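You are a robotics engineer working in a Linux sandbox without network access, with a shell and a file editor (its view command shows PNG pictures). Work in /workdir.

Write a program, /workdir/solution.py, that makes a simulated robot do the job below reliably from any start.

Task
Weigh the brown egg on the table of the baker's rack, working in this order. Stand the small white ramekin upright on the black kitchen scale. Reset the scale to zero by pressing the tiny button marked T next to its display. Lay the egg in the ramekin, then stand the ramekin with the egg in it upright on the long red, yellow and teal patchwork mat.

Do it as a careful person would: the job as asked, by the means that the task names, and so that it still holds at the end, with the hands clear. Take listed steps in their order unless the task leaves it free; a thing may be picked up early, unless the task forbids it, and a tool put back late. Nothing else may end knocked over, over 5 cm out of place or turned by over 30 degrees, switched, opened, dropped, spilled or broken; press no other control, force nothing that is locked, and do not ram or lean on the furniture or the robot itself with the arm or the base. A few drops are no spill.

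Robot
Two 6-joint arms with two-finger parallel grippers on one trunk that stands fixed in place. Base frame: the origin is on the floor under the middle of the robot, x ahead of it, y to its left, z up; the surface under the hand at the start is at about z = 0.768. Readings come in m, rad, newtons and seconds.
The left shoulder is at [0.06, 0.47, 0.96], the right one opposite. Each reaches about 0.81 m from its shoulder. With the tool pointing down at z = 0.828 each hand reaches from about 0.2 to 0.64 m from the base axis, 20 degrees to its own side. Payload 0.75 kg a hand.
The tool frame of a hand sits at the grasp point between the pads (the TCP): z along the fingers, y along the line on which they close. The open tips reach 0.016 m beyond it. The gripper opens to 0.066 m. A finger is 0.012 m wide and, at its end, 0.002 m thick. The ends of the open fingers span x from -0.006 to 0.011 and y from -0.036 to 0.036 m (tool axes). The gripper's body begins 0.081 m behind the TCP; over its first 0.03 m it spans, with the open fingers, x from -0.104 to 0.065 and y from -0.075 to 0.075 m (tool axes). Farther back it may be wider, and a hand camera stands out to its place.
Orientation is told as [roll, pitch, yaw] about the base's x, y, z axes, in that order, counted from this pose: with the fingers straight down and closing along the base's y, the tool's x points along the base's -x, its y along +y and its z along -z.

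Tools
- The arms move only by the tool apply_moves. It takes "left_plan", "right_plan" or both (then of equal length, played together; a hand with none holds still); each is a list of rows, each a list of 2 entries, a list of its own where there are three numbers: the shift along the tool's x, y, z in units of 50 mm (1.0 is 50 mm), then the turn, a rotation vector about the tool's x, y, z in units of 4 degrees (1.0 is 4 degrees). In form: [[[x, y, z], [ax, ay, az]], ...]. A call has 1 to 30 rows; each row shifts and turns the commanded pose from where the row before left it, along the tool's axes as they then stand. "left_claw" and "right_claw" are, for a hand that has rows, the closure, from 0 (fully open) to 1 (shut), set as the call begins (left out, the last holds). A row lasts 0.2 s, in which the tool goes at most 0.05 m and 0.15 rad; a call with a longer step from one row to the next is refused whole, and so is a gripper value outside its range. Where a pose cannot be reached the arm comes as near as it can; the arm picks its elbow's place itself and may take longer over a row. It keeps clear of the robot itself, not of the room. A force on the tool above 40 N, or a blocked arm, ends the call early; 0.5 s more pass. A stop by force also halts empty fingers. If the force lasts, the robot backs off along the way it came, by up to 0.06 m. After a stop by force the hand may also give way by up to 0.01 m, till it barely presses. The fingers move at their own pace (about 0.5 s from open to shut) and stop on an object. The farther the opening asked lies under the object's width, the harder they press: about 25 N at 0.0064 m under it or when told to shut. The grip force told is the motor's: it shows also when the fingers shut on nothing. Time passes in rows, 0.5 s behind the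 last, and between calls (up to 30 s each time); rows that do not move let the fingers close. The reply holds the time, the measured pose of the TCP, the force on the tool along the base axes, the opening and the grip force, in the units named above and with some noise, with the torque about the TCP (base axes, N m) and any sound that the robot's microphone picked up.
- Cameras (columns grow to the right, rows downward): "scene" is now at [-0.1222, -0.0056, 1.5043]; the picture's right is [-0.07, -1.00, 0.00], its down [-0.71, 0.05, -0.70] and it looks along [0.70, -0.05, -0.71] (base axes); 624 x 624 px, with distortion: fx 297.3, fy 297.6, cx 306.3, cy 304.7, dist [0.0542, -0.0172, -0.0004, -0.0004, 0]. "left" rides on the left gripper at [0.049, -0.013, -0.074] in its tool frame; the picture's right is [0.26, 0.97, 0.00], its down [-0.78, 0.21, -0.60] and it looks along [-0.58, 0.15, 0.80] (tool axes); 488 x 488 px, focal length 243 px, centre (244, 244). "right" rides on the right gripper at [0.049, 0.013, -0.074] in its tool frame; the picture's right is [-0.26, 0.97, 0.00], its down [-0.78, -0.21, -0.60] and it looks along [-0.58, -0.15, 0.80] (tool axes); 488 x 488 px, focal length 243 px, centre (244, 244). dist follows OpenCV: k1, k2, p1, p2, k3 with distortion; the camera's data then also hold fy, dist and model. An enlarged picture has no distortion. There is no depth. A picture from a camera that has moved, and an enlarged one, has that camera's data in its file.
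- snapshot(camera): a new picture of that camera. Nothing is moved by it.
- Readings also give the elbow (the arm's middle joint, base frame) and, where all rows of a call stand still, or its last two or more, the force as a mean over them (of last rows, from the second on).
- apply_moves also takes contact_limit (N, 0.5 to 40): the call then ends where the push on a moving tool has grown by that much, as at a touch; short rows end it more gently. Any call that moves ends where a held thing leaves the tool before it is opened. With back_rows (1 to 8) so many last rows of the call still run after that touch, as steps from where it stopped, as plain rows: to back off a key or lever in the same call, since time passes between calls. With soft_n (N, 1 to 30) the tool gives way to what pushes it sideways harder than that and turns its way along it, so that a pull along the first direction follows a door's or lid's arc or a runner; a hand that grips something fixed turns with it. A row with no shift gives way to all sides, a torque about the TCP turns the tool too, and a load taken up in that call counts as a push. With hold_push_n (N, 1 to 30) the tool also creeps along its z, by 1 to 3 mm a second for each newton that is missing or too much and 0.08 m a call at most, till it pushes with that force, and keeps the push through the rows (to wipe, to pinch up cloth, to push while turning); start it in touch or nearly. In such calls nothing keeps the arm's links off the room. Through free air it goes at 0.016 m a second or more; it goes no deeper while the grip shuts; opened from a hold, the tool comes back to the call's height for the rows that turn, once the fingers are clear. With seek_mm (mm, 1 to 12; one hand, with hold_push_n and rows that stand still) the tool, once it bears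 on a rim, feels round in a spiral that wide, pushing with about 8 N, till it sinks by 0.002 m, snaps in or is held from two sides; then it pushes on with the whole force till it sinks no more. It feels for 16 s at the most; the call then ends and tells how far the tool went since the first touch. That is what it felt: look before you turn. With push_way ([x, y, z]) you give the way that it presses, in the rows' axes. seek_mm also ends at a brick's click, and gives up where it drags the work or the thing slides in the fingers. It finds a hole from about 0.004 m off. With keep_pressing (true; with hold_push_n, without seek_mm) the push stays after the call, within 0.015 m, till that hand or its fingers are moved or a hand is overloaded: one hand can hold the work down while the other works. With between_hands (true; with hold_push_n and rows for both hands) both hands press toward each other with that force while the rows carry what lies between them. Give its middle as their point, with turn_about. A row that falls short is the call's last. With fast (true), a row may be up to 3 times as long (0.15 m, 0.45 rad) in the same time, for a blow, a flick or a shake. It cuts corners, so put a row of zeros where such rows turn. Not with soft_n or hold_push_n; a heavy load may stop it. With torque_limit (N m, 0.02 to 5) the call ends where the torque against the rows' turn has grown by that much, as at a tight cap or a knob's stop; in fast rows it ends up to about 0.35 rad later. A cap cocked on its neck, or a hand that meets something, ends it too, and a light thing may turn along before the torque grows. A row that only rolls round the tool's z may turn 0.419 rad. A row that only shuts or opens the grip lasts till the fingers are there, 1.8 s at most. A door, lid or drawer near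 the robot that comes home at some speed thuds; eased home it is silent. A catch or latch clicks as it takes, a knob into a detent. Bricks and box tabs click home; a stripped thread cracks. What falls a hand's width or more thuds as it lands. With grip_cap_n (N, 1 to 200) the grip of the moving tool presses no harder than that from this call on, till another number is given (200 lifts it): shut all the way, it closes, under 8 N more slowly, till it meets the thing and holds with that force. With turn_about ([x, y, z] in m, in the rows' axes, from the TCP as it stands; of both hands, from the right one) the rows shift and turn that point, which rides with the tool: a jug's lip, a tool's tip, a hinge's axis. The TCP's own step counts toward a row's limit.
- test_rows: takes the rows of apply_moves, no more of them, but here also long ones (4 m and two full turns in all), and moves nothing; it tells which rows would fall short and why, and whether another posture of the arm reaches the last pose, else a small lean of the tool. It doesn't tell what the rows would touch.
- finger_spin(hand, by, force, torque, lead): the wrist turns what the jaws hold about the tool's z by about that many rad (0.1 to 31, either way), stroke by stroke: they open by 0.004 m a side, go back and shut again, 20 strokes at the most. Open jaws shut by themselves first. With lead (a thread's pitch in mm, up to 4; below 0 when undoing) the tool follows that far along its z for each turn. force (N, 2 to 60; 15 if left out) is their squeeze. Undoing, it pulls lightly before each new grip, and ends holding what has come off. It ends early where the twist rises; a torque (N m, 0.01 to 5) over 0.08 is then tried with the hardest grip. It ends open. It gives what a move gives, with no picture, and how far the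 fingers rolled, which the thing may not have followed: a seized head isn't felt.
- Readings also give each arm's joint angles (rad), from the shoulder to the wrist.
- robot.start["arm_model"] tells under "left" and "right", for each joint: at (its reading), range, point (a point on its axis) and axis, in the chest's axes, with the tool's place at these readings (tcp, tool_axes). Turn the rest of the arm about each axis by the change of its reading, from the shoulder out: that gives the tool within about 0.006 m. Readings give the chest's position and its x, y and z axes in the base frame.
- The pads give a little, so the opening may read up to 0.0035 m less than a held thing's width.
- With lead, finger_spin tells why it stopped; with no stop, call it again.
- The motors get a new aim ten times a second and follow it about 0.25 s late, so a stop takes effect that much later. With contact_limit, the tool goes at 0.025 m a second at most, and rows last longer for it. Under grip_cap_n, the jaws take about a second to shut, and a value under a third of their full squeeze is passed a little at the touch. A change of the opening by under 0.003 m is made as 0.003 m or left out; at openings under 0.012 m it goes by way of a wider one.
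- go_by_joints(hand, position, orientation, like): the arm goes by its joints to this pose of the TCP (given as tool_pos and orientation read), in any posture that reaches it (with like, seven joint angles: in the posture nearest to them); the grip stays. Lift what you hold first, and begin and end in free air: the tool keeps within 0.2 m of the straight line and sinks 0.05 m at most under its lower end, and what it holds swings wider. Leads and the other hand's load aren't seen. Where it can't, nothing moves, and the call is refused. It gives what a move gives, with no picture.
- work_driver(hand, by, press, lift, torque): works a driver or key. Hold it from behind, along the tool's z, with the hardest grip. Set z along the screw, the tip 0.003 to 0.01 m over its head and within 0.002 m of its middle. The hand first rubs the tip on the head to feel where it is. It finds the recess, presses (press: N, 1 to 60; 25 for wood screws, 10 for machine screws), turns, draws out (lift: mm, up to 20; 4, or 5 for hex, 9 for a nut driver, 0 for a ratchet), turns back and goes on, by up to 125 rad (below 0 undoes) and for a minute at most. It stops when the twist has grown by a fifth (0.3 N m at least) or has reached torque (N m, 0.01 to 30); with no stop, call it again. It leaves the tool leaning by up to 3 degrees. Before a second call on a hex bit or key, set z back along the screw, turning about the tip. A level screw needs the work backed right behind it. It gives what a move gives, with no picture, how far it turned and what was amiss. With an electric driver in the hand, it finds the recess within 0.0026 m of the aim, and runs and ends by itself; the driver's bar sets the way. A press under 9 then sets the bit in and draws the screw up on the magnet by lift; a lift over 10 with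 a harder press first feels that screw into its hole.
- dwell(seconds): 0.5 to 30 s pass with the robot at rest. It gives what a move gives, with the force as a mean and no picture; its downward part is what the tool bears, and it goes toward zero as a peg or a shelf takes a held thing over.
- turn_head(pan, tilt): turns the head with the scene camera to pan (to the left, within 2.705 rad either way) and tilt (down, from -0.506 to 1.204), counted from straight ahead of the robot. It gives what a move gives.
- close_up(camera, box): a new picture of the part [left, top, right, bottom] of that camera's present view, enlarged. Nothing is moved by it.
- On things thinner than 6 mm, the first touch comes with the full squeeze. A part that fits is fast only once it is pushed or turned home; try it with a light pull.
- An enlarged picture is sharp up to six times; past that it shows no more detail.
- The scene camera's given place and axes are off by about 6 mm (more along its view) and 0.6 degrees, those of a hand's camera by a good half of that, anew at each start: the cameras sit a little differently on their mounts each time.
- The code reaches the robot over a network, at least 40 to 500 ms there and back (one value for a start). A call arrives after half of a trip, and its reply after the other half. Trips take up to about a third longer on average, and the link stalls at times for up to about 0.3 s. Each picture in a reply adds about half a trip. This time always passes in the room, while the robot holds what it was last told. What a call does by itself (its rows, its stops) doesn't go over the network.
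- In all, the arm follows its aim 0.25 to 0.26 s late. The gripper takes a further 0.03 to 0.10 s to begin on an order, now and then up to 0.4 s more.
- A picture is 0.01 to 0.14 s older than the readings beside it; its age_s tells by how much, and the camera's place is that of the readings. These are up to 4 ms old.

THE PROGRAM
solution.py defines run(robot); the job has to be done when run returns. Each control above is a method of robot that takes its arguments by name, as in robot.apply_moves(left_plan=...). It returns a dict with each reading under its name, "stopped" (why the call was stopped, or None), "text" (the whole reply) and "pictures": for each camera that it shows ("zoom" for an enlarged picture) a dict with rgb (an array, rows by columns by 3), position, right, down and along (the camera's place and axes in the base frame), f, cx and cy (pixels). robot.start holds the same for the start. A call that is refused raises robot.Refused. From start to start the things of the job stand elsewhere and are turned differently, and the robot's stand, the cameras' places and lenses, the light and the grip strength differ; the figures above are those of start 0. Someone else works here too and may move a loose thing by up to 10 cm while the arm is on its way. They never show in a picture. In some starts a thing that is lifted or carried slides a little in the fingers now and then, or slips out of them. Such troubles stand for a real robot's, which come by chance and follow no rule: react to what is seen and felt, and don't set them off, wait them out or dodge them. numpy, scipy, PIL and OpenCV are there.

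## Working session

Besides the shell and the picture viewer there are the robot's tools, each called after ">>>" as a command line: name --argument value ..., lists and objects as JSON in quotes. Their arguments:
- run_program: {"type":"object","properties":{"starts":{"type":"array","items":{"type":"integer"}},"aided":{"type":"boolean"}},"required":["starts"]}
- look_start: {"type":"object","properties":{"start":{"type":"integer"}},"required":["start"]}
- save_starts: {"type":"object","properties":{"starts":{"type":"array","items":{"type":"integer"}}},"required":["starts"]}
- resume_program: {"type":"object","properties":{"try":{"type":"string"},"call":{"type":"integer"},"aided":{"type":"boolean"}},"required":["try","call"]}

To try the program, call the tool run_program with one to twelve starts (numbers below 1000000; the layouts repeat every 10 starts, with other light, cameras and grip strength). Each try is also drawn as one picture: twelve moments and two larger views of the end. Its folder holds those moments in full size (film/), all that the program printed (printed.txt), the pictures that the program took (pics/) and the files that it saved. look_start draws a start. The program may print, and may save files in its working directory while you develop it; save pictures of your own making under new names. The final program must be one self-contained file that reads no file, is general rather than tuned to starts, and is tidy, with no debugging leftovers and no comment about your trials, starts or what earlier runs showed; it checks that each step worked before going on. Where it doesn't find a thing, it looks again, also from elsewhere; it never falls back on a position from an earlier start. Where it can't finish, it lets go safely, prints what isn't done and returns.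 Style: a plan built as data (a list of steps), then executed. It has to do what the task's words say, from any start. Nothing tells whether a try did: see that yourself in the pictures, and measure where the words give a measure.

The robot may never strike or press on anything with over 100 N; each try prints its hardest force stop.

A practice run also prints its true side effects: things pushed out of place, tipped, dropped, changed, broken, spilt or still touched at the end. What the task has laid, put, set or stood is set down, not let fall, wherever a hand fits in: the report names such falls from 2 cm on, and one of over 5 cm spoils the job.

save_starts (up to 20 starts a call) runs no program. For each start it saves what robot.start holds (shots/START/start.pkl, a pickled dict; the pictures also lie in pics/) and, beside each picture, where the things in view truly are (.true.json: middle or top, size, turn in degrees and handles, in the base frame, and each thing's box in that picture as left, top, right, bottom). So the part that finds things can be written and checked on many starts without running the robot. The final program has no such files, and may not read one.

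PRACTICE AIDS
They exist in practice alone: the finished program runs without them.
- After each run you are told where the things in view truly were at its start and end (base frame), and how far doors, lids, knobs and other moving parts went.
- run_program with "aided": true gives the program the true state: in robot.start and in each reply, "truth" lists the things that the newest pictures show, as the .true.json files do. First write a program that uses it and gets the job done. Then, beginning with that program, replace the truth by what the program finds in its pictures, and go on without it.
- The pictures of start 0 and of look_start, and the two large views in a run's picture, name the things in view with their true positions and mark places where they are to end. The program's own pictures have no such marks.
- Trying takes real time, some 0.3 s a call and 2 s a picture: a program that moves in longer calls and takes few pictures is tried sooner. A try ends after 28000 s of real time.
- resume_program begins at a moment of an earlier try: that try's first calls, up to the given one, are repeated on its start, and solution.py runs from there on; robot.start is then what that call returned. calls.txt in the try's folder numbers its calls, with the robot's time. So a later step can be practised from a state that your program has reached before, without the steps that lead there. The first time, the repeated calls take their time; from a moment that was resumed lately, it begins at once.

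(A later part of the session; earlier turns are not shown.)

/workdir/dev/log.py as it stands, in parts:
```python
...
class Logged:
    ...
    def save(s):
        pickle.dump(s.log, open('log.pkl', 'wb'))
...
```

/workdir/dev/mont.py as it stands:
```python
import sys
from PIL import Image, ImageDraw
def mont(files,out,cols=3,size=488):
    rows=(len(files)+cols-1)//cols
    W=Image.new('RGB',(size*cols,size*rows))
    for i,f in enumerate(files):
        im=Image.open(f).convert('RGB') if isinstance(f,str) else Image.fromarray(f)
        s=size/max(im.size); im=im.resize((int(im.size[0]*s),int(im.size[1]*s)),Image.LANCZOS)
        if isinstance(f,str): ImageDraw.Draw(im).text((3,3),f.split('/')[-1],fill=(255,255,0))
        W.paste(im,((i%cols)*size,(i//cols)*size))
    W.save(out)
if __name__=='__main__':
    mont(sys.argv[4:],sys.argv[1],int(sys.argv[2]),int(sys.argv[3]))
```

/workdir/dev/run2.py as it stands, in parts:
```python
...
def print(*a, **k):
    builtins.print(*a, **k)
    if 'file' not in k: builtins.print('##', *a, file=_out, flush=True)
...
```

```bash
cd /workdir && cat src/2_vision.py
```

```text
# ---------------------------------------------------------------------------- seeing

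class View:
    """A picture, the pose of its camera, and the part of it that the fingers leave free."""

    def __init__(self, picture, gains, camera=None):
        self.camera = camera or self.told_pose(picture)
        self.f, self.centre = picture["f"], np.array([picture["cx"], picture["cy"]])
        balanced = np.minimum(picture["rgb"] * gains, 255 * gains.min())
        self.rgb = cv2.GaussianBlur(balanced.astype(np.float32), (0, 0), 0.8)
        self.free = np.zeros(self.rgb.shape[:2], np.uint8)
        self.free[3:-3, 3:-3] = 1

    @staticmethod
    def told_pose(picture):
        axes = np.array([picture["right"], picture["down"], picture["along"]], float).T
        return Pose(np.array(picture["position"], float), Rotation.from_matrix(axes).as_matrix())

    def pixels(self, points, camera=None):
        local = (camera or self.camera).local(points)
        return self.centre + self.f * local[..., :2] / np.maximum(local[..., 2:], 0.005)

    def depth(self, points):
        return self.camera.local(points)[..., 2]

    def hits(self, pixels, origin, normal):
        """Where the rays through the pixels meet a plane."""
        rays = np.c_[(pixels - self.centre) / self.f, np.ones(len(pixels))] @ self.camera.R.T
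        return self.camera.p + rays * ((origin - self.camera.p) @ normal / (rays @ normal))[:, None]

    def colours(self, pixels):
        where = [pixels[..., 1] - 0.5, pixels[..., 0] - 0.5]
        return np.stack([map_coordinates(self.rgb[..., c], where, order=1, mode="nearest")
                         for c in range(3)], -1)

    def shows(self, pixels):
        return map_coordinates(self.free, [pixels[..., 1] - 0.5, pixels[..., 0] - 0.5], order=0) > 0

    def cover(self, points):
        hull = cv2.convexHull(self.pixels(points).astype(np.int32))
        cv2.fillConvexPoly(self.free, hull, 0)
        cv2.polylines(self.free, [hull], True, 0, 9)


def tones(rgb):
    """Brightness, and redness and blueness as logarithms of their ratio to green."""
    red, green, blue = np.moveaxis(np.log(rgb + 4), -1, 0)
    return rgb.mean(-1), red - green, blue - green


def white_balance(picture):
    """The gains that make the commonest near-grey, that of the robot's platform, neutral."""
    bright, red, blue = tones(cv2.blur(np.asarray(picture["rgb"], np.float32), (5, 5)))
    tints, grey = np.stack([red, blue], -1)[(bright > 40) & (bright < 220)], np.zeros(2)
    for width in (0.2, 0.1, 0.05):
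        near = tints[length(tints - grey) < width]
        grey = np.median(near, 0) if len(near) else grey
    return np.exp([-grey[0], 0, -grey[1]])


def tinted(darkest, redness, blueness):
    """A test for the colours within these bounds."""
    def test(rgb):
        bright, red, blue = tones(rgb)
        return ((bright > darkest) & (red > redness[0]) & (red < redness[1])
                & (blue > blueness[0]) & (blue < blueness[1]))
    return test


EGG_BROWN = tinted(40, (0.08, 0.50), (-0.48, -0.08))
CHINA_WHITE = tinted(55, (-0.05, 0.14), (-0.23, 0.04))
DISPLAY_GREEN = tinted(70, (-0.14, 0.03), (-0.18, 0.03))
ANY_LIGHT = tinted(70, (-2, 2), (-2, 2))
MAT_YELLOW = tinted(90, (0.0, 0.24), (-1.5, -0.36))
MAT_RED = tinted(70, (0.42, 2.0), (-0.35, 0.1))
PINE = tinted(35, (0.26, 0.60), (-1.2, -0.45))


def contrast(inner, outer):
    """How clearly a colour stands out from a darker or differently tinted one, from 0 to 1."""
    (bright, red, blue), (bright_out, red_out, blue_out) = tones(inner), tones(outer)
    lighter = np.maximum(np.log((bright + 4) / (bright_out + 4)), 0)
    return np.minimum(length(np.stack([lighter / 0.5, (red - red_out) / 0.14,
                                       (blue - blue_out) / 0.14], -1)), 1)


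def find_edges(view, pixels, normals, reach, accepts):
    """Look along each normal for the strongest step from a light, accepted colour to another.

    Returns the places, and for each whether there is such a step.
    """
    offsets = np.arange(-reach - 2.5, reach + 2.6, 0.5)
    line = pixels[:, None] + normals[:, None] * offsets[:, None]
    rgb = view.colours(line)
    even = 20 * np.sqrt(rgb + 10)
    step = even[:, 3:-7] - even[:, 7:-3]
    strength = length(np.stack([np.maximum(step.mean(-1), 0), 1.5 * (step[..., 0] - step[..., 1]),
                                1.5 * (step[..., 2] - step[..., 1])], -1))
    peaks = np.zeros(strength.shape, bool)
    peaks[:, 1:-1] = (strength[:, 1:-1] >= strength[:, :-2]) & (strength[:, 1:-1] > strength[:, 2:])
    usable = peaks & accepts(rgb[:, :-10]) & view.shows(line[:, 5:-5])
    usable &= strength > 7
    nearness = 1 - 0.5 * (offsets[5:-5] / reach) ** 2
    best = np.clip((usable * np.sqrt(strength) * nearness).argmax(1), 1, strength.shape[1] - 2)
    rows = np.arange(len(pixels))
    before, peak, after = (strength[rows, best + i] for i in (-1, 0, 1))
    fine = np.clip(0.25 * (before - after) / np.minimum(before - 2 * peak + after, -1e-6), -0.25, 0.25)
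    return pixels + normals * (offsets[best + 5] + fine)[:, None], usable[rows, best]


class Edges(NamedTuple):
    """Points of a model's outline, and the edges of a picture that were matched to them."""
    points: np.ndarray
    pixels: np.ndarray
    normals: np.ndarray

    def misses(self, view, pose, camera=None):
        return np.sum((view.pixels(pose(self.points), camera) - self.pixels) * self.normals, 1)


class Sighting(NamedTuple):
    pose: Pose
    visible: float
    support: float


class Thing:
    """A thing with a convex outline and a colour; pose is None until it has been seen."""
    name = ""
    hull = holes = colour = middle = None
    rests_at = TABLE_Z
    yaws = (0.0,)
    yaw_spread = 0.05
    band = 0.004
    blur = 1.2
    shade = 1

    def __init__(self):
        self.pose = None

    def lies_level(self, pose):
        return True

    def lit_or_shaded(self, rgb):
        return type(self).colour(rgb) | type(self).colour(self.shade * rgb)

    def outline(self, view, pose):
        """Points along the outline in the thing's own axes, and their normals in the picture."""
        points, normals = [], []
        for cloud, sign, count in [(self.hull, 1, 64)] + [(hole, -1, 32) for hole in self.holes or ()]:
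            pixels = view.pixels(pose(cloud))
            order = cv2.convexHull(pixels.astype(np.float32), returnPoints=False)[:, 0]
            sides = pixels[np.roll(order, -1)] - pixels[order]
            run = np.r_[0, np.cumsum(length(sides))]
            at = (np.arange(count) + 0.5) / count * run[-1]
            i = np.clip(np.searchsorted(run, at) - 1, 0, len(order) - 1)
            share = ((at - run[i]) / np.maximum(length(sides[i]), 1e-9))[:, None]
            points.append(cloud[order[i]] * (1 - share) + cloud[np.roll(order, -1)[i]] * share)
            normals.append(sign * unit(sides[i][:, ::-1] * [1, -1]))
        return np.vstack(points), np.vstack(normals)

    @staticmethod
    def unhidden(view, points, others):
        sight = points[:, None] + unit(view.camera.p - points)[:, None] * np.arange(0.002, 0.09, 0.003)[:, None]
        clear = view.shows(view.pixels(points)) & (view.depth(points) > 0.02)
        for other in others:
            clear &= other.distance(sight).min(1) > 0.0005
        return clear

    def edges(self, view, pose, reach, others=()):
        """The matched edges, the share of the outline that is in view, and how many points that is."""
        points, normals = self.outline(view, pose)
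        clear = self.unhidden(view, pose(points), others)
        pixels, found = find_edges(view, view.pixels(pose(points)), normals, reach, self.lit_or_shaded)
        keep = clear & found
        return Edges(points[keep], pixels[keep], normals[keep]), clear.mean(), clear.sum()

    def refine(self, view, pose, spread, others=()):
        """Fit the outline to the picture, within about spread (three shifts, three turns)."""
        first = max(1.5 * self.band * view.f / view.depth(pose.p), 4)
        change = np.zeros(6)
        for reach in np.geomspace(first, 2.5, 5):
            edges, _, _ = self.edges(view, pose.nudged(change), reach, others)
            if len(edges.points) < 10:
                return Sighting(pose, 0, 0)
            change, _ = robust_fit(lambda values: edges.misses(view, pose.nudged(values)), change,
                                   np.diag(1 / np.square(spread)), max(reach / 3, self.blur))
        return self.judge(view, pose.nudged(change), others)

    def judge(self, view, pose, others=()):
        edges, visible, count = self.edges(view, pose, 2 * self.blur + 1, others)
        agreement = np.exp(-0.5 * (edges.misses(view, pose) / self.blur) ** 2).sum()
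        return Sighting(pose, visible, agreement / max(count, 1))

    def likeness(self, view, model, places):
        """For each place, how well the picture there matches the outline that the model pose has."""
        points, normals = self.outline(view, model)
        anchor = model(self.middle)
        shape = (view.pixels(model(points)) - view.pixels(anchor))[::2] * view.depth(anchor)
        across = normals[::2] * self.band * view.f
        anchors = places + (anchor - model.p)
        centres, depths = view.pixels(anchors)[:, None], view.depth(anchors)[:, None, None]
        inner, outer = centres + (shape - across) / depths, centres + (shape + across) / depths
        shown = view.shows(inner) & view.shows(outer)
        inside = view.colours(inner)
        fits = shown * type(self).colour(inside) * contrast(inside, view.colours(outer))
        return fits.sum(1) / np.maximum(shown.sum(1) + 3, 16)

    def spot(self, view, models, places, spread, others=()):
        """The best sighting of the thing at any of the places, turned like one of the models."""
        places = places[view.depth(places) > 0.04]
        if not len(places) or view.depth(models[0].p) < 0.04:
            return None
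        scores = np.array([self.likeness(view, model, places) for model in models])
        sightings = []
        while len(sightings) < 6 and scores.max() > 0.4:
            m, i = np.unravel_index(scores.argmax(), scores.shape)
            scores[:, length(places - places[i]) < 0.02] = 0
            sighting = self.best_turn(view, Pose(places[i], models[m].R), spread, others)
            sightings.append(sighting)
            if self.credible(view, sighting, others) and sighting.support > 0.75:
                break
        return self.surest([s for s in sightings if self.credible(view, s, others)])

    @staticmethod
    def surest(sightings):
        return max(sightings, key=lambda s: s.support * min(s.visible, 0.8), default=None)

    def best_turn(self, view, pose, spread, others):
        return self.refine(view, pose, spread, others)

    def credible(self, view, sighting, others):
        return sighting.visible > 0.3 and sighting.support > 0.55

    def search(self, view, area, others=()):
        """Look for the thing anywhere in an area (a grid of x and y), resting at its height."""
        places = np.c_[area, np.full(len(area), self.rests_at)]
        near = view.pixels(places + self.middle)
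        colour = cv2.dilate(type(self).colour(view.rgb).astype(np.uint8), np.ones((15, 15)))
        places = places[map_coordinates(colour * view.free, near[:, ::-1].T, order=0) > 0]
        middle = np.r_[area.mean(0), self.rests_at]
        return self.spot(view, [Pose(middle, turn(yaw * Z)) for yaw in self.yaws], places,
                         [0.02, 0.02, 0.015, 0.001, 0.001, 1.0], others)

    def track(self, view, reach, spread, others=()):
        """Look for the thing within reach of where it is thought to be."""
        if view.depth(self.pose.p) < 0.04:
            return None
        sighting = self.best_turn(view, self.pose, spread, others)
        if self.credible(view, sighting, others) and sighting.support > 0.8:
            return sighting
        across = np.arange(-reach, reach + 1e-6, 0.003)
        along = unit(self.pose.p - view.camera.p)
        side = unit(np.cross(along, view.camera.R[:, 1]))
        steps = grid(across, across, [-reach / 2, 0, reach / 2])
        places = self.pose.p + steps @ [side, np.cross(along, side), along]
        sightings = [sighting, self.spot(view, [self.pose], places, spread, others)]
        return self.surest([s for s in sightings if s and self.credible(view, s, others)])

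    def has_colour(self, view, points, share, others):
        """Whether this share of the points in view has the thing's colour, and not all in shade."""
        rgb = view.colours(view.pixels(points[self.unhidden(view, points, others)]))
        return (self.lit_or_shaded(rgb).sum() > share * len(rgb)
                and type(self).colour(rgb).sum() > share / 2 * len(rgb))


class Ramekin(Thing):
    """Its origin is the middle of its base."""
    name = "ramekin"
    hull = np.vstack([circle(RAMEKIN_R, 0.0), circle(RAMEKIN_R, RAMEKIN_H - 0.001)])
    holes = [circle(RAMEKIN_INNER_R, RAMEKIN_H)]
    rim = circle((RAMEKIN_R + RAMEKIN_INNER_R) / 2, RAMEKIN_H)
    colour = CHINA_WHITE
    shade = 2
    middle = RAMEKIN_H / 2 * Z
    yaw_spread = 0.001

    @property
    def yaws(self):
        """Being round, it keeps the heading that it had, and so does an egg in it."""
        return [self.pose.yaw if self.pose else 0.0]

    def lies_level(self, pose):
        return pose.lean < 8 * DEG

    def distance(self, points):
        local = self.pose.local(points)
        section = np.stack([length(local[..., :2]), local[..., 2]], -1)
        return np.minimum(box_distance(section, [RAMEKIN_INNER_R, 0], [RAMEKIN_R, RAMEKIN_H]),
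                          box_distance(section, [-1, 0], [RAMEKIN_R, RAMEKIN_FLOOR]))

    def refine(self, view, pose, spread, others=()):
        return super().refine(view, pose, np.r_[spread[:5], 1e-4], others)

    def best_turn(self, view, pose, spread, others):
        """It may lean, as with one side on the scale, if that fits clearly better."""
        first = self.refine(view, pose, spread, others)
        if first.support > 0.8 or first.visible < 0.5:
            return first
        leaning = self.refine(view, first.pose, np.r_[spread[:3], 0.3, 0.3], others)
        return leaning if leaning.support > first.support + 0.15 and leaning.pose.lean < 35 * DEG else first

    def credible(self, view, sighting, others):
        return (sighting.visible > 0.25 and sighting.support > 0.45
                and self.has_colour(view, sighting.pose(self.rim), 0.6, others))

    def looks_filled(self, view):
        """Whether something clearly redder than the near wall stands in its mouth."""
        crown = np.vstack([circle(radius, NEST[2] + 0.01) for radius in (0.006, 0.011, 0.016)])
        wall = circle(RAMEKIN_R, RAMEKIN_H / 2)
        wall = wall[np.argsort(length(self.pose(wall) - view.camera.p))[:20]]
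        crown, wall = (tones(view.colours(view.pixels(self.pose(points))))[1] for points in (crown, wall))
        return np.percentile(crown, 75) - np.median(wall) > 0.065


class Egg(Thing):
    """Its origin is its middle, and its x points to the pointed end."""
    name = "egg"
    hull = np.vstack([circle(EGG_B * np.sqrt(1 - t * t) * (1 - EGG_TAPER * t), EGG_A * t, 32)[:, [2, 0, 1]]
                      for t in np.cos(np.linspace(0, np.pi, 29))])
    colour = EGG_BROWN
    shade = 3
    middle = np.zeros(3)
    rests_at = TABLE_Z + EGG_B
    yaws = np.arange(0, 180, 45) * DEG
    yaw_spread = 0.2

    def lies_level(self, pose):
        return False

    def distance(self, points):
        local = self.pose.local(points)
        girth = EGG_B * (1 - EGG_TAPER * np.clip(local[..., :1] / EGG_A, -1, 1))
        radii = EGG_A * X + girth * (Y + Z)
        size = length(local / radii)
        return size * (size - 1) / np.maximum(length(local / radii ** 2), 1e-9)

    def best_turn(self, view, pose, spread, others):
        """The more the heading is in doubt, the more ways are tried: both ends, then crosswise."""
        yaws = (0, np.pi, np.pi / 2, -np.pi / 2)[:4 if spread[5] > 0.5 else 2 if spread[5] > 0.16 else 1]
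        tries = [self.refine(view, Pose(pose.p, pose.R @ turn(yaw * Z)), spread, others) for yaw in yaws]
        return max(tries, key=lambda sighting: sighting.support)

    def credible(self, view, sighting, others):
        crown = sighting.pose.p + 0.6 * self.hull[::7] + 0.006 * Z
        return super().credible(view, sighting, others) and self.has_colour(view, crown, 0.8, others)


class Scale(Thing):
    """It is known by its display, whose middle is its origin."""
    name = "scale"
    hull = rectangle(DISPLAY_HALF)
    colour = DISPLAY_GREEN
    middle = np.zeros(3)
    rests_at = TABLE_Z + SCALE_H
    yaws = np.arange(-90, 90, 15) * DEG
    band = 0.003

    def distance(self, points):
        return box_distance(self.pose.local(points) - SCALE_MIDDLE,
                            np.r_[-SCALE_HALF, -SCALE_H], np.r_[SCALE_HALF, 0])

    def margin(self, points):
        """How far the points lie inside the scale's rim."""
        return -box_distance((self.pose.local(points) - SCALE_MIDDLE)[..., :2], -SCALE_HALF, SCALE_HALF)

    def button_mark(self, view, pose):
        """How much lighter the letter on the button is than the glass round it."""
        spot = np.c_[grid(*[np.linspace(-0.005, 0.005, 11)] * 2), np.zeros(121)]
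        letter, glass = (view.colours(view.pixels(pose(BUTTON + points))).mean(-1)
                         for points in (spot, circle(0.014)))
        return np.percentile(letter, 92) / (np.percentile(glass, 80) + 4)

    def best_turn(self, view, pose, spread, others):
        """Where the heading is open, the button tells which way round the scale stands."""
        sighting = self.refine(view, pose, spread, others)
        if spread[5] < 0.5:
            return sighting
        ways = [sighting.pose, sighting.pose.nudged(np.pi * np.r_[0, 0, 0, Z])]
        pose = max(ways, key=lambda way: self.button_mark(view, way))
        return Sighting(pose, sighting.visible, sighting.support * (self.button_mark(view, pose) > 1.4))

    @staticmethod
    def glyphs(view, pose):
        """The characters on the display from left to right, as masks; None if it is hidden."""
        rows, columns = np.arange(0.0105, -0.0105, -0.0003), np.arange(0.028, -0.028, -0.0003)
        pixels = view.pixels(pose(np.c_[grid(rows, columns), np.zeros(len(rows) * len(columns))]))
        face = view.colours(pixels).mean(-1).reshape(len(rows), -1)
        paper, ink = np.percentile(face, [70, 2])
        dark = face < (paper + ink) / 2
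        if not view.shows(pixels).all() or ink > 0.7 * paper or dark.mean() > 0.4:
            return None
        count, labels, stats, _ = cv2.connectedComponentsWithStats(dark.astype(np.uint8))
        marks = sorted((stats[i].tolist(), i) for i in range(1, count) if stats[i, cv2.CC_STAT_AREA] > 40)
        return [labels[top:top + height, left:left + width] == i for (left, top, width, height, _), i in marks]

    def reads_zero(self, view, pose):
        """Whether the display shows a lone 0 before the unit; None if it can't be read."""
        glyphs = self.glyphs(view, pose)
        if glyphs is None or len(glyphs) < 2:
            return None
        height, width = glyphs[0].shape
        if len(glyphs) > 2 or not 1.15 * width < height:
            return False
        waist = glyphs[0][height * 3 // 10:height * 7 // 10]
        return bool(not waist[:, width // 2].any() and waist[:, :width // 2].any(1).all()
                    and waist[:, width // 2:].any(1).all())


class Mat(Thing):
    """Its origin is the middle of its top, and its x points from the red patch to the yellow one."""
    name = "mat"
    hull = rectangle(MAT_HALF)
    colour = ANY_LIGHT
    rests_at = TABLE_Z + MAT_H
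    band = 0.016
    blur = 2.5

    def find(self, view, others=()):
        patches = []
        for colour in (MAT_YELLOW, MAT_RED):
            share = cv2.blur(colour(view.rgb).astype(np.float32), (9, 9))
            blobs = [view.hits(blob, self.rests_at * Z, Z) for blob in blobs_of(share > 0.5, 150)]
            patches.append([blob.mean(0) for blob in blobs if 0.02 < blob.std(0).max() < 0.05])
        sightings = []
        for yellow, red in product(*patches):
            if 0.08 < length(yellow - red) < 0.15:
                guess = Pose(0.78 * yellow + 0.22 * red, turn(heading(yellow - red) * Z))
                sightings.append(self.refine(view, guess, [0.03, 0.03, 1e-4, 1e-4, 1e-4, 0.2], others))
        return max((s for s in sightings if s.support > 0.45), key=lambda s: s.support, default=None)

    def margin(self, points):
        """How far a ramekin standing at the points is from overhanging the mat."""
        return -box_distance(self.pose.local(points)[..., :2], -MAT_HALF, MAT_HALF) - RAMEKIN_R


class Rack:
    """The bread box, the shelf above it and the posts, counted from the box's near left corner."""
    name = "bread box"
    parts = [([0, -BREAD_BOX_SIZE[1], 0], [BREAD_BOX_SIZE[0], 0, BREAD_BOX_SIZE[2]]),
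             ([0, -0.47, SHELF_Z - TABLE_Z], [0.40, 0.45, 1.0]),
             ([-0.03, 0.41, 0], [0.40, 0.45, 1.0]),
             ([0.33, -0.47, 0], [0.40, 0.45, 1.0])]
    table = ([-0.22, -0.50], [0.33, 0.41])

    def __init__(self):
        self.pose = None

    def find(self, view):
        """The lower edge of the box's door gives its front, and the pine's left end its side."""
        pine = cv2.morphologyEx(PINE(view.rgb).astype(np.uint8), cv2.MORPH_OPEN, np.ones((3, 3)))
        blobs = blobs_of(cv2.morphologyEx(pine, cv2.MORPH_CLOSE, np.ones((7, 7))), 3000)
        if not blobs:
            return None
        blob = max(blobs, key=len)
        columns = np.unique(blob[:, 0])
        columns = columns[len(columns) // 8:len(columns) * 6 // 10]
        lowest = np.array([[u, blob[blob[:, 0] == u, 1].max()] for u in columns])
        sill = view.hits(lowest, (TABLE_Z + 0.015) * Z, Z)[:, :2].astype(np.float32)
        dx, dy, x, y = cv2.fitLine(sill, cv2.DIST_L1, 0, 1e-3, 1e-3)[:, 0]
        front = Pose(np.array([x, y, TABLE_Z]), turn(wrap(np.arctan2(dy, dx) + np.pi / 2, np.pi) * Z))
        face = front.local(view.hits(blob, front.p, front.R[:, 0]))
        left, right = np.percentile(face[face[:, 2] < BREAD_BOX_SIZE[2], 1], [99.7, 0.3])
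        if not 0.25 < left - right < 0.55:
            return None
        return Sighting(Pose(front(np.array([-0.008, left + 0.004, 0])), front.R), 1, 1)

    def distance(self, points):
        local = self.pose.local(points)
        return np.min([box_distance(local, np.array(low), np.array(high)) for low, high in self.parts], 0)

    def table_margin(self, points):
        return -box_distance(self.pose.local(points)[..., :2], *np.array(self.table))


def blobs_of(mask, least):
    """The pixels of each connected part of a mask that has at least so many."""
    count, labels, stats, _ = cv2.connectedComponentsWithStats(mask.astype(np.uint8))
    return [np.argwhere(labels == i)[:, ::-1] + 0.5 for i in range(1, count)
            if stats[i, cv2.CC_STAT_AREA] >= least]
```

```bash
cd /workdir && cat dev/trace.py dev/run2.py; echo ------; cat dev/tr.sh; echo -----; cat dev/truth.py; echo ----; cat dev/looks.py; ls runs | tail -40
```

```text
np.set_printoptions(suppress=True, linewidth=200, precision=1)
def _wrap(cls, name, after):
    f = getattr(cls, name)
    def g(self, *a, **k):
        t0 = time.process_time()
        r = f(self, *a, **k); after(self, r, time.process_time() - t0, *a, **k); return r
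    setattr(cls, name, g)
def _n(robot): return robot.i if isinstance(robot, Replay) else len(robot.log) - 1
_out = open('trace.txt', 'w')
def say(*a): print(*a, file=_out, flush=True)
def _follow(s, r, dt, path, *a, **k):
    g = path[-1]
    say(_n(s.robot), s.side[0], 'move', len(path), g.p * 1000, 'miss', (s.pose.p - g.p) * 1000, 'q', ((s.joints(s.reading) - s.joints_for(g)) * 1000).round(), 'F', s.reply[s.side + '_force'], 'w', s.opening, 't', s.reply['time'])
_wrap(Arm, 'follow', _follow)
_wrap(Arm, 'shut', lambda s, r, dt, *a: say(_n(s.robot), 'grip', s.squeeze, r, s.reply['left_finger_force']))
def _show(t): return f"{t.name} {t.pose.p * 1000} y{t.pose.yaw / DEG:.0f} t{np.arccos(np.clip(t.pose.R[2, 2], -1, 1)) / DEG:.0f}" if t.pose else t.name + ' none'
_wrap(Scene, 'look', lambda s, r, dt, *a: say(_n(s.robot), f'look {dt:.1f}s', [_show(t) for t in r], 'e', s.arm.error[:6] / DEG, s.arm.error[6:] * 1000, (s.grip.p * 1000, round(s.grip.local(TIP)[2] * 1000, 1)) if s.held else ''))
_wrap(Scene, 'survey', lambda s, r, dt, *a: say(_n(s.robot), f'survey {dt:.1f}s', [_show(t) for t in s.things + [s.mat, s.rack]]))
_wrap(Scene, 'calibrate', lambda s, r, dt: say(_n(s.robot), 'calibrate', r, (s.mount.p - s.told_mount.p) * 1000))
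_wrap(Scene, 'display_reads_zero', lambda s, r, dt: say(_n(s.robot), 'zero?', r))
_wrap(Scene, 'route', lambda s, r, dt, g, b: say(f'  route {dt:.1f}s top', round(max(p.p[2] for p in r), 3)))
def _pose(s, r, dt, *a):
    say(f'  choose {dt:.1f}s az', round(heading(np.cross(r.R[:, 1], Z)) / DEG), 'tilt', round(np.arccos(-r.R[2, 2]) / DEG), 'q', s.arm.joints_for(r).round(2).tolist())
for _name in [n for n in dir(Job) if n.startswith('choose')]: _wrap(Job, _name, _pose)
def _filled(s, r, dt, view):
    crown = np.vstack([circle(radius, NEST[2] + 0.01) for radius in (0.006, 0.011, 0.016)])
    wall = circle(RAMEKIN_R, RAMEKIN_H / 2)
    wall = wall[np.argsort(length(s.pose(wall) - view.camera.p))[:20]]
    crown, wall = (tones(view.colours(view.pixels(s.pose(points))))[1] for points in (crown, wall))
    say('  filled', r, round(float(np.percentile(crown, 75) - np.median(wall)), 3))
_wrap(Ramekin, 'looks_filled', _filled)
_run = run
import builtins
def print(*a, **k):
    builtins.print(*a, **k)
    if 'file' not in k: builtins.print('##', *a, file=_out, flush=True)
def run(robot):
    if not isinstance(robot, Replay): robot = Logged(robot)
    try: _run(robot)
    finally:
        if isinstance(robot, Logged): robot.save()
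------
#!/bin/sh
# compact trace: tr.sh run [from-call]
awk -v from=${2:-0} '{ if ($1 ~ /^[0-9]+$/) n=$1; if (n+0>=from) print }' $1/trace.txt | grep -v '  route' | sed -E "s/ +/ /g; s/\[ /[/g; s/ \]/]/g; s/ q \[[^]]*\] F/ F/; s/array//g; s/'//g; s/ l move [0-9]+//; s/, mat .*//; s/ t [0-9.]+$//" | cut -c1-${3:-200}
-----
import sys,pickle
L=pickle.load(open(sys.argv[1]+'/log.pkl','rb')); a,b=int(sys.argv[2]),int(sys.argv[3])
for i in range(a,min(b+1,len(L))):
    r=L[i][2]; t=[(t['name'][:3],t['centre'],t['yaw'],t['tilt']) for t in r.get('truth',[]) if t['name'] in('ramekin','hen egg')]
    extra=[f'{k}: {v}' for k,v in r.items() if 'sound' in k or 'heard' in k or (k=='stopped' and v)]
    if (t and r.get('pictures')) or extra: print(i,L[i][0],t if r.get('pictures') else '',*extra)
----
# usage: looks.py run out.png cols size call... : replay, and draw the beliefs after the looks at these calls
import sys
exec(open('/workdir/dev/vis.py').read())
RUN,OUT,COLS,SIZE=sys.argv[1:5]; CALLS=[int(a) for a in sys.argv[5:]]
exec(open(RUN+'/solution.py').read().replace("open('trace.txt', 'w')","open('/tmp/trace.txt','w')"))
print=lambda *a,**k: None
ims=[]; _hv=Scene.hand_view; _lk=Scene.look
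def hv(s):
    s._v=_hv(s); return s._v
def lk(s,*a):
    r=_lk(s,*a)
    if s.robot.i in CALLS:
        v=s._v; v.camera=s.arm.pose@s.mount
        im=draw(v,[(t,t.pose,(0,255,0) if t in r else (255,0,255)) for t in s.things if t.pose and v.depth(t.pose.p)>0.02])
        cv2.putText(im,str(s.robot.i),(5,20),0,.7,(255,255,0),2)
        f=f'/tmp/l{len(ims)}.png'; Image.fromarray(im).save(f); ims.append(f)
        if s.robot.i==max(CALLS): raise Replay.End()
    return r
Scene.hand_view=hv; Scene.look=lk
try: run(Replay(RUN))
except Replay.End: pass
import subprocess; subprocess.run(['python3','/workdir/dev/mont.py',OUT,COLS,SIZE]+ims)
002_start0
003_start6
003_start8
004_start0
004_start13
004_start27
004_start5
006_start0
007_start0
007_start8
008_start0
009_start0
010_start0
010_start6
011_start0
011_start6
012_start4
012_start6
012_start9
013_start41
013_start43
013_start45
013_start46
013_start49
014_start42
014_start45
014_start46
014_start47
014_start48
015_start46
016_start46
017_start46
018_start50
018_start53
018_start54
018_start55
018_start56
018_start59
```

```bash
cd /workdir && dev/tr.sh runs/018_start55 0 190 | awk '/stand the ramekin with the egg/{f=1} f' | head -90
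```

```text
## Next: stand the ramekin with the egg on the mat
 choose 1.9s az -58 tilt 30 q [-0.52, 0.66, 1.64, -0.59, 0.43, 0.95]
74 [465.1 208.7 897.2] miss [-0. 0.3 -3.1] F [0.2, -0.5, -2.9] w 0.0658
75 look 0.1s [ramekin [454.5 166.2 788.] y28 t0] e [-0. 0.1 0.3 0.2 0.7 1.3] [7.4 5.9 0.4] 
 choose 1.5s az -58 tilt 30 q [-0.52, 0.66, 1.63, -0.59, 0.43, 0.95]
76 [479.5 186.4 860.9] miss [-1. 0.6 -0.6] F [-9.7, 3.7, -3.3] w 0.0164
77 look 0.1s [ramekin [454.6 166. 788.] y28 t0] e [0. 0.1 0.3 0.1 0.6 1.4] [7.4 5.9 0.7] 
78 [479.7 186.2 843.9] miss [0.7 -0.7 0.7] F [-0.9, -0.7, -3.8] w 0.0164
79 [479.7 186.2 843.9] miss [0.6 -0.6 0.3] F [4.4, -4.5, -2.9] w 0.0164
80 [479.7 186.2 828.9] miss [4.7 -2.2 11.] F [-3.3, 2.7, 5.5] w 0.0164
81 grip 200 0.0 17.9
82 [484.8 184.1 840.5] miss [1.1 -0.7 0.2] F [4.5, -2.2, -1.4] w 0.015
83 [484.8 184.1 870.5] miss [0.4 -0.9 1.6] F [7.5, -4.2, -0.6] w 0.015
## Trouble: the ramekin isnt in the fingers
84 [250. 330. 990.] miss [0.9 0.6 -0.5] F [0.6, -0.6, 4.4] w 0.015
 filled True 0.167
88 survey 1.6s [scale [342.1 168.2 788.] y-0 t0, ramekin [459.1 165.5 788.] y28 t0, egg [459.1 165.5 820.] y-5 t48
## Next: stand the ramekin with the egg on the mat
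 choose 1.8s az 43 tilt 30 q [-0.88, 0.98, 1.02, 0.56, 1.21, -1.87]
89 [459.7 122.5 897.2] miss [-1.6 -1.5 -0.1] F [-10.7, 13.4, -4.8] w 0.0661
90 look 0.1s [ramekin [458. 165.9 788.] y28 t0] e [0. 0.1 0.3 0.3 0.1 1.3] [10.2 5.1 0.6] 
 choose 1.2s az 43 tilt 30 q [-0.88, 0.97, 1.04, 0.56, 1.21, -1.87]
91 [477. 139.9 860.9] miss [-0.9 -0.6 -0.3] F [-10.2, 12.2, -3.5] w 0.0157
92 look 0.1s [ramekin [457.8 166.1 788.] y28 t0] e [0. 0.1 0.3 0.2 0.3 1.2] [10.7 4.7 0.5] 
93 [476.8 140.1 843.9] miss [1. -0.2 1.1] F [5.1, -4.4, 0.2] w 0.0157
94 [476.8 140.1 843.9] miss [-0.5 0.3 -0.8] F [-5.0, 6.4, -2.5] w 0.0157
95 [476.8 140.1 828.9] miss [0.7 -0.8 6.] F [-0.7, -1.2, 3.4] w 0.0161
96 grip 200 0.0088 24.8
97 [478.5 138.4 848.9] miss [-1.3 0.3 -3.3] F [-2.9, 3.6, -3.2] w 0.0088
98 look 0.1s [ramekin [460. 169.1 798.2] y28 t1] e [0. 0.1 0.3 0.2 0.3 1.2] [10.7 4.7 0.5] (([16.1, 34.5, 44.5]), np.float64(32.4))
## Trouble: the fingers have too little of the rim
99 grip 200 0.0088 25.2
100 [474.4 135.8 849.3] miss [0.5 0.5 -1.5] F [3.3, -5.2, -3.0] w 0.0088
101 [474.9 136.3 833.2] miss [0.7 -0.6 1.8] F [0.5, -1.8, -0.7] w 0.0088
102 [476.9 134.3 835.] miss [1.4 -1.4 3.6] F [5.2, -6.7, 1.2] w 0.0157
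103 [476.9 134.3 865.] miss [0.7 -0.3 3.1] F [3.1, -3.9, 0.0] w 0.0157
104 [250. 330. 990.] miss [0.8 0.6 0.7] F [-2.7, 4.1, -1.8] w 0.0157
 filled True 0.169
108 survey 1.0s [scale [342.1 168.2 788.] y-0 t0, ramekin [460. 165.1 788.] y27 t0, egg [460. 165.1 820.] y-5 t48
## Next: stand the ramekin with the egg on the mat
 choose 1.7s az -87 tilt 30 q [-0.46, 0.8, 1.38, -0.66, 0.8, 1.48]
109 [491.3 182.7 875.5] miss [0.8 1.1 -3.6] F [8.1, -3.2, -1.1] w 0.0661
110 look 0.1s [ramekin [460.9 163.4 788.] y27 t0] e [0.1 0.1 0.3 0.3 0.7 1.1] [8. 8.2 0.7] 
 choose 2.1s az -87 tilt 30 q [-0.46, 0.81, 1.35, -0.65, 0.8, 1.46]
111 [492.7 168.5 860.9] miss [0.5 2.4 -1.9] F [-1.3, 0.5, -2.4] w 0.0154
112 [492.7 168.5 860.9] miss [0.6 0.2 0.8] F [8.2, -3.6, -0.6] w 0.0154
113 look 0.1s [ramekin [461. 163.4 788.] y27 t0] e [0.1 0. 0.3 0.3 0.7 1.4] [7.7 8.3 0.7] 
114 [492.8 168.5 843.8] miss [-0.1 -1. 1.1] F [1.8, -0.9, -1.0] w 0.0154
115 [492.8 168.5 843.8] miss [0.5 -0.1 0.6] F [10.4, -4.6, -1.4] w 0.0154
116 [492.8 168.5 828.8] miss [1.7 -2.1 10.9] F [-5.3, 4.6, 6.6] w 0.0157
117 grip 200 0.0 19.2
118 [496.6 166.4 840.] miss [-0.9 -0.9 0.4] F [-2.0, 0.0, -1.2] w 0.015
119 [496.6 166.4 870.] miss [0.3 -0.7 0.4] F [7.0, -3.6, -0.4] w 0.015
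## Trouble: the ramekin isnt in the fingers
120 [250. 330. 990.] miss [-0.9 0.1 -0.1] F [-5.9, 3.3, -1.8] w 0.015
 filled True 0.156
124 survey 1.3s [scale [342.1 168.2 788.] y-0 t0, ramekin [461.9 162.7 788.] y27 t0, egg [461.9 162.7 820.] y-5 t48
## Next: stand the ramekin with the egg on the mat
 choose 2.3s az -127 tilt 30 q [-0.48, 1.05, 0.89, -0.54, 1.32, 1.88]
125 [497.1 156.1 875.5] miss [0.2 -0.3 -0.4] F [0.8, -1.0, -1.9] w 0.0661
126 look 0.1s [scale [344.4 168.3 788.1] y0 t0, ramekin [460.2 161.3 787.9] y27 t0] e [0.1 -0. 0.3 0.5 0.5 1.9] [5.8 11.3 0.5] 
 choose 1.7s az -128 tilt 30 q [-0.49, 1.06, 0.87, -0.54, 1.33, 1.87]
127 [487.7 144.6 860.8] miss [1.6 -0.3 0.8] F [2.5, -2.3, -2.6] w 0.0157
128 look 0.3s [scale [344.8 169.2 788.1] y-0 t0, ramekin [459.7 160.9 787.9] y27 t0] e [0.1 -0.1 0.3 0.7 0.7 2.4] [6.1 10. 0.1] 
129 [487.3 144.3 843.8] miss [1.5 0.3 0.9] F [7.5, -4.0, -0.7] w 0.0157
130 [487.3 144.3 843.8] miss [-1. 0.7 -1.4] F [-12.2, 6.7, -3.6] w 0.0157
131 [487.3 144.3 843.8] miss [-0.3 0.8 0.2] F [-12.7, 7.4, -3.3] w 0.0157
132 [487.3 144.3 828.8] miss [2.7 -2.1 12.3] F [11.3, -3.8, 7.1] w 0.0161
133 grip 200 0.0 18.7
134 [492.6 140.7 841.1] miss [-0.3 0.8 0.4] F [-1.4, 1.1, -2.7] w 0.015
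135 [492.6 140.7 871.1] miss [-0.1 0.7 0.] F [-7.1, 4.7, -2.8] w 0.015
## Trouble: the ramekin isnt in the fingers
136 [250. 330. 990.] miss [-0.7 -1.6 0.7] F [-5.9, 3.2, -0.8] w 0.015
 filled True 0.156
140 survey 1.6s [scale [342.1 168.2 788.] y-0 t0, ramekin [462.9 160.9 788.] y27 t0, egg [462.9 160.9 820.] y-5 t48
## Next: stand the ramekin with the egg on the mat
 choose 1.8s az 23 tilt 30 q [-0.89, 0.9, 1.19, 0.6, 0.97, -1.66]
141 [448.7 120.4 897.2] miss [-1.6 -1. -2.5] F [-0.6, 0.5, -1.9] w 0.0661
142 look 0.2s [ramekin [462.2 162.3 788.] y27 t0] e [0. -0. 0.3 0.2 -0.2 2.1] [8.4 8. -1.] 
 choose 1.2s az 23 tilt 30 q [-0.89, 0.88, 1.22, 0.61, 0.98, -1.66]
143 [471.1 131.4 860.9] miss [-1. 0.1 -0.] F [-4.5, 5.3, -1.9] w 0.0157
144 look 0.1s [ramekin [461.8 162.9 788.] y27 t0] e [-0. -0.1 0.2 0.1 0.3 1.8] [9.5 6.7 -1.5] 
145 [470.7 131.9 843.9] miss [0.6 -0.8 1.3] F [5.6, -6.0, -1.0] w 0.0157
146 [470.7 131.9 843.9] miss [0.3 0. 1.] F [-5.0, 8.1, -2.4] w 0.0157
147 [470.7 131.9 843.9] miss [0.5 -1. -0.3] F [6.6, -7.3, -2.6] w 0.0157
148 [470.7 131.9 843.9] miss [-0.2 -0.7 0.] F [4.0, -4.4, -2.3] w 0.0157
149 [470.7 131.9 828.9] miss [2.7 -2.5 7.3] F [0.2, 0.4, 0.7] w 0.0157
150 grip 200 0.0066 25.1
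151 [473.4 129.9 850.6] miss [-0.7 0.7 -1.9] F [2.3, -4.5, -2.5] w 0.0063
152 look 0.0s [ramekin [459.1 160.1 799.6] y27 t0] e [-0. -0.1 0.2 0.1 0.3 1.8] [9.5 6.7 -1.5] (([25.8, 33.2, 41.4]), np.float64(34.3))
```

```bash
cd /workdir && python3 dev/truth.py runs/018_start55 60 330 | awk 'NR%2==0' | cut -c1-170 | head -60
```

```text
62 snapshot [('ram', [0.444, 0.159, 0.805], -54.0, 0), ('hen', [0.444, 0.159, 0.856], -38.0, 63)]
66 snapshot [('ram', [0.445, 0.159, 0.805], -54.0, 0), ('hen', [0.445, 0.159, 0.824], -39.0, 64)]
71 close_up [('ram', [0.444, 0.159, 0.805], -54.0, 0), ('hen', [0.444, 0.159, 0.821], -36.0, 61)]
73 close_up [('ram', [0.444, 0.159, 0.805], -54.0, 0), ('hen', [0.444, 0.159, 0.821], -36.0, 61)]
77 snapshot [('ram', [0.444, 0.159, 0.805], -54.0, 0), ('hen', [0.444, 0.159, 0.821], -36.0, 61)]
87 close_up [('ram', [0.45, 0.157, 0.805], -55.0, 0), ('hen', [0.451, 0.157, 0.819], -51.0, 57)]
90 snapshot [('ram', [0.45, 0.157, 0.805], -55.0, 0), ('hen', [0.451, 0.157, 0.819], -51.0, 57)]
98 snapshot [('ram', [0.452, 0.16, 0.816], -58.0, 0), ('hen', [0.454, 0.16, 0.83], -55.0, 58)]
107 close_up [('ram', [0.451, 0.157, 0.805], -58.0, 0), ('hen', [0.452, 0.157, 0.819], -54.0, 57)]
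110 snapshot [('ram', [0.451, 0.157, 0.805], -58.0, 0), ('hen', [0.452, 0.157, 0.819], -54.0, 57)]
122 close_up [('ram', [0.452, 0.154, 0.805], -57.0, 0), ('hen', [0.454, 0.154, 0.819], -88.0, 83)]
124 close_up [('ram', [0.452, 0.154, 0.805], -57.0, 0), ('hen', [0.454, 0.154, 0.819], -88.0, 83)]
128 snapshot [('ram', [0.452, 0.154, 0.805], -57.0, 0), ('hen', [0.454, 0.154, 0.819], -88.0, 83)]
139 close_up [('ram', [0.453, 0.152, 0.805], -56.0, 0), ('hen', [0.454, 0.152, 0.819], -89.0, 83)]
142 snapshot [('ram', [0.453, 0.152, 0.805], -56.0, 0), ('hen', [0.454, 0.152, 0.819], -89.0, 83)]
152 snapshot [('ram', [0.451, 0.15, 0.817], -47.0, 1), ('hen', [0.45, 0.149, 0.831], -73.0, 83)]
161 close_up [('ram', [0.452, 0.157, 0.805], -45.0, 0), ('hen', [0.452, 0.156, 0.819], -72.0, 84)]
164 snapshot [('ram', [0.452, 0.157, 0.805], -45.0, 0), ('hen', [0.452, 0.156, 0.819], -72.0, 84)]
168 snapshot [('ram', [0.452, 0.157, 0.805], -45.0, 0), ('hen', [0.452, 0.156, 0.819], -72.0, 84)]
181 close_up [('ram', [0.458, 0.155, 0.805], -46.0, 0), ('hen', [0.458, 0.154, 0.819], -71.0, 84)]
183 close_up [('ram', [0.458, 0.155, 0.805], -46.0, 0), ('hen', [0.458, 0.154, 0.819], -71.0, 84)]
187 snapshot [('ram', [0.458, 0.155, 0.805], -46.0, 0), ('hen', [0.458, 0.154, 0.819], -71.0, 84)]
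202 close_up [('ram', [0.454, 0.158, 0.805], -49.0, 0), ('hen', [0.453, 0.157, 0.819], -77.0, 83)]
204 close_up [('ram', [0.454, 0.158, 0.805], -49.0, 0), ('hen', [0.453, 0.157, 0.819], -77.0, 83)]
208 snapshot [('ram', [0.454, 0.158, 0.805], -49.0, 0), ('hen', [0.453, 0.157, 0.819], -77.0, 83)]
219 close_up [('ram', [0.46, 0.156, 0.805], -50.0, 0), ('hen', [0.462, 0.156, 0.819], -76.0, 85)]
222 snapshot [('ram', [0.46, 0.156, 0.805], -50.0, 0), ('hen', [0.462, 0.156, 0.819], -76.0, 85)]
236 close_up [('ram', [0.464, 0.156, 0.805], -52.0, 0), ('hen', [0.466, 0.155, 0.819], -79.0, 84)]
238 close_up [('ram', [0.464, 0.156, 0.805], -52.0, 0), ('hen', [0.466, 0.155, 0.819], -79.0, 84)]
242 snapshot [('ram', [0.464, 0.156, 0.805], -52.0, 0), ('hen', [0.466, 0.155, 0.819], -79.0, 84)]
255 close_up [('ram', [0.467, 0.153, 0.805], -53.0, 0), ('hen', [0.467, 0.152, 0.819], -75.0, 82)]
```

```bash
cd /workdir && sed -n 70,85p runs/018_start55/calls.txt | cut -c1-160; cat dev/run2.py | head -60; cp solution.py /tmp/solution_dev.py
cat > solution.py <<'EOF'
import pickle
from PIL import Image
def run(robot):
    r = robot.snapshot(camera="left"); Image.fromarray(r["pictures"]["left"]["rgb"]).save("a.png")
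    r = robot.close_up(camera="left", box=[150,130,330,310]); Image.fromarray(r["pictures"]["zoom"]["rgb"]).save("b.png")
    print([t for t in r.get("truth",[]) if t["name"] in ("ramekin","hen egg")])
    r = robot.close_up(camera="scene", box=[180,220,290,330]); Image.fromarray(r["pictures"]["zoom"]["rgb"]).save("c.png")
EOF
```

```text
70 121.6 s close_up
71 121.8 s close_up
72 123.4 s close_up
73 123.5 s close_up
74 130.5 s apply_moves
75 130.6 s snapshot
76 134.1 s apply_moves
77 134.2 s snapshot
78 136.6 s apply_moves
79 138.2 s apply_moves
80 140.8 s apply_moves
81 141.7 s apply_moves
82 143.5 s apply_moves
83 145.8 s apply_moves
84 151.2 s apply_moves
85 152.0 s go_by_joints
_run = run
import builtins
def print(*a, **k):
    builtins.print(*a, **k)
    if 'file' not in k: builtins.print('##', *a, file=_out, flush=True)
def run(robot):
    if not isinstance(robot, Replay): robot = Logged(robot)
    try: _run(robot)
    finally:
        if isinstance(robot, Logged): robot.save()
```

>>> resume_program --try "runs/018_start55" --call 80 --aided true

```text
start 55: the program ran to its end; ended at 141 s after 3 calls; force stops 0; side effects: ramekin is still touched; picture: runs/019_start55/film.png
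truly, at the start (base frame, m): ramekin middle [0.358, 0.011, 0.787], turned -65.0 degrees; kitchen scale pan top [0.438, 0.16, 0.788], turned -90.0 degrees; kitchen scale tare button middle [0.334, 0.105, 0.789], slid to -0.0 (shut 0.0, open 0.002); hen egg middle [0.6, 0.011, 0.791], turned -33.0 degrees; quilted table mat middle [0.381, -0.283, 0.773], its own corners [[0.452, -0.524, 0.773], [0.451, -0.048, 0.773], [0.313, -0.042, 0.773], [0.314, -0.519, 0.773]], 100% lying open; kitchen scale middle [0.42, 0.16, 0.779], turned -90.0 degrees; bread box door middle [0.514, -0.265, 0.882], turned to -0.0 degrees (shut 0.0, open 92.0); blue canning jar middle [0.565, -0.3, 1.181], turned 90.0 degrees; bread box middle [0.639, -0.265, 0.884], turned -90.0 degrees; mug middle [0.702, 0.185, 1.172], turned -165.0 degrees; mug middle [0.702, -0.145, 1.172], turned 165.0 degrees; mug middle [0.701, 0.02, 1.172], turned 180.0 degrees; mug middle [0.704, -0.311, 1.172], turned 150.0 degrees
truly, at the end (base frame, m): ramekin middle [0.448, 0.157, 0.806], turned -54.0 degrees; kitchen scale pan top [0.438, 0.16, 0.788], turned -90.0 degrees; kitchen scale tare button middle [0.334, 0.105, 0.789], slid to -0.0 (shut 0.0, open 0.002); hen egg middle [0.448, 0.157, 0.821], turned -37.0 degrees; quilted table mat middle [0.381, -0.283, 0.773], its own corners [[0.452, -0.524, 0.773], [0.451, -0.048, 0.773], [0.313, -0.042, 0.773], [0.314, -0.519, 0.773]], 100% lying open; kitchen scale middle [0.42, 0.16, 0.779], turned -90.0 degrees; bread box door middle [0.514, -0.265, 0.882], turned to -0.0 degrees (shut 0.0, open 92.0); blue canning jar middle [0.565, -0.3, 1.181], turned 90.0 degrees; mug middle [0.702, 0.185, 1.172], turned -165.0 degrees; mug middle [0.701, 0.02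, 1.172], turned 180.0 degrees
truly, parts that move: kitchen scale tare button slides from 0 (shut) to 2 (open) mm: -0 at the start, -0 to 2 on the way, -0 at the end; bread box door turns from 0 (shut) to 92 (open) degrees: -0 at the start, -0 to -0 on the way, -0 at the end; microwave stop button slides from 0 (shut) to 2 (open) mm: -0 at the start, -0 to -0 on the way, -0 at the end; microwave start button slides from 0 (shut) to 2 (open) mm: -0 at the start, -0 to -0 on the way, -0 at the end; microwave timer dial turns from 0 (shut) to 270 (open) degrees: 0 at the start, 0 to 0 on the way, 0 at the end; air fryer timer dial turns from 0 (shut) to 240 (open) degrees: 0 at the start, 0 to 0 on the way, 0 at the end; microwave door turns from 0 (shut) to 100 (open) degrees: 0 at the start, 0 to 0 on the way, 0 at the end
[{'name': 'ramekin', 'centre': [0.448, 0.157, 0.806], 'size': [0.072, 0.072, 0.035], 'yaw': -54.0, 'tilt': 0, 'foot_top_z': [0.788, 0.823]}, {'name': 'hen egg', 'centre': [0.448, 0.157, 0.821], 'size': [0.056, 0.043, 0.042], 'yaw': -37.0, 'tilt': 60, 'foot_top_z': [0.782, 0.859]}]
```

```bash
cd /workdir && cp /tmp/solution_dev.py solution.py && python3 dev/mont.py /tmp/m.png 3 600 runs/019_start55/a.png runs/019_start55/b.png runs/019_start55/c.png
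```

```text
(no output)
```

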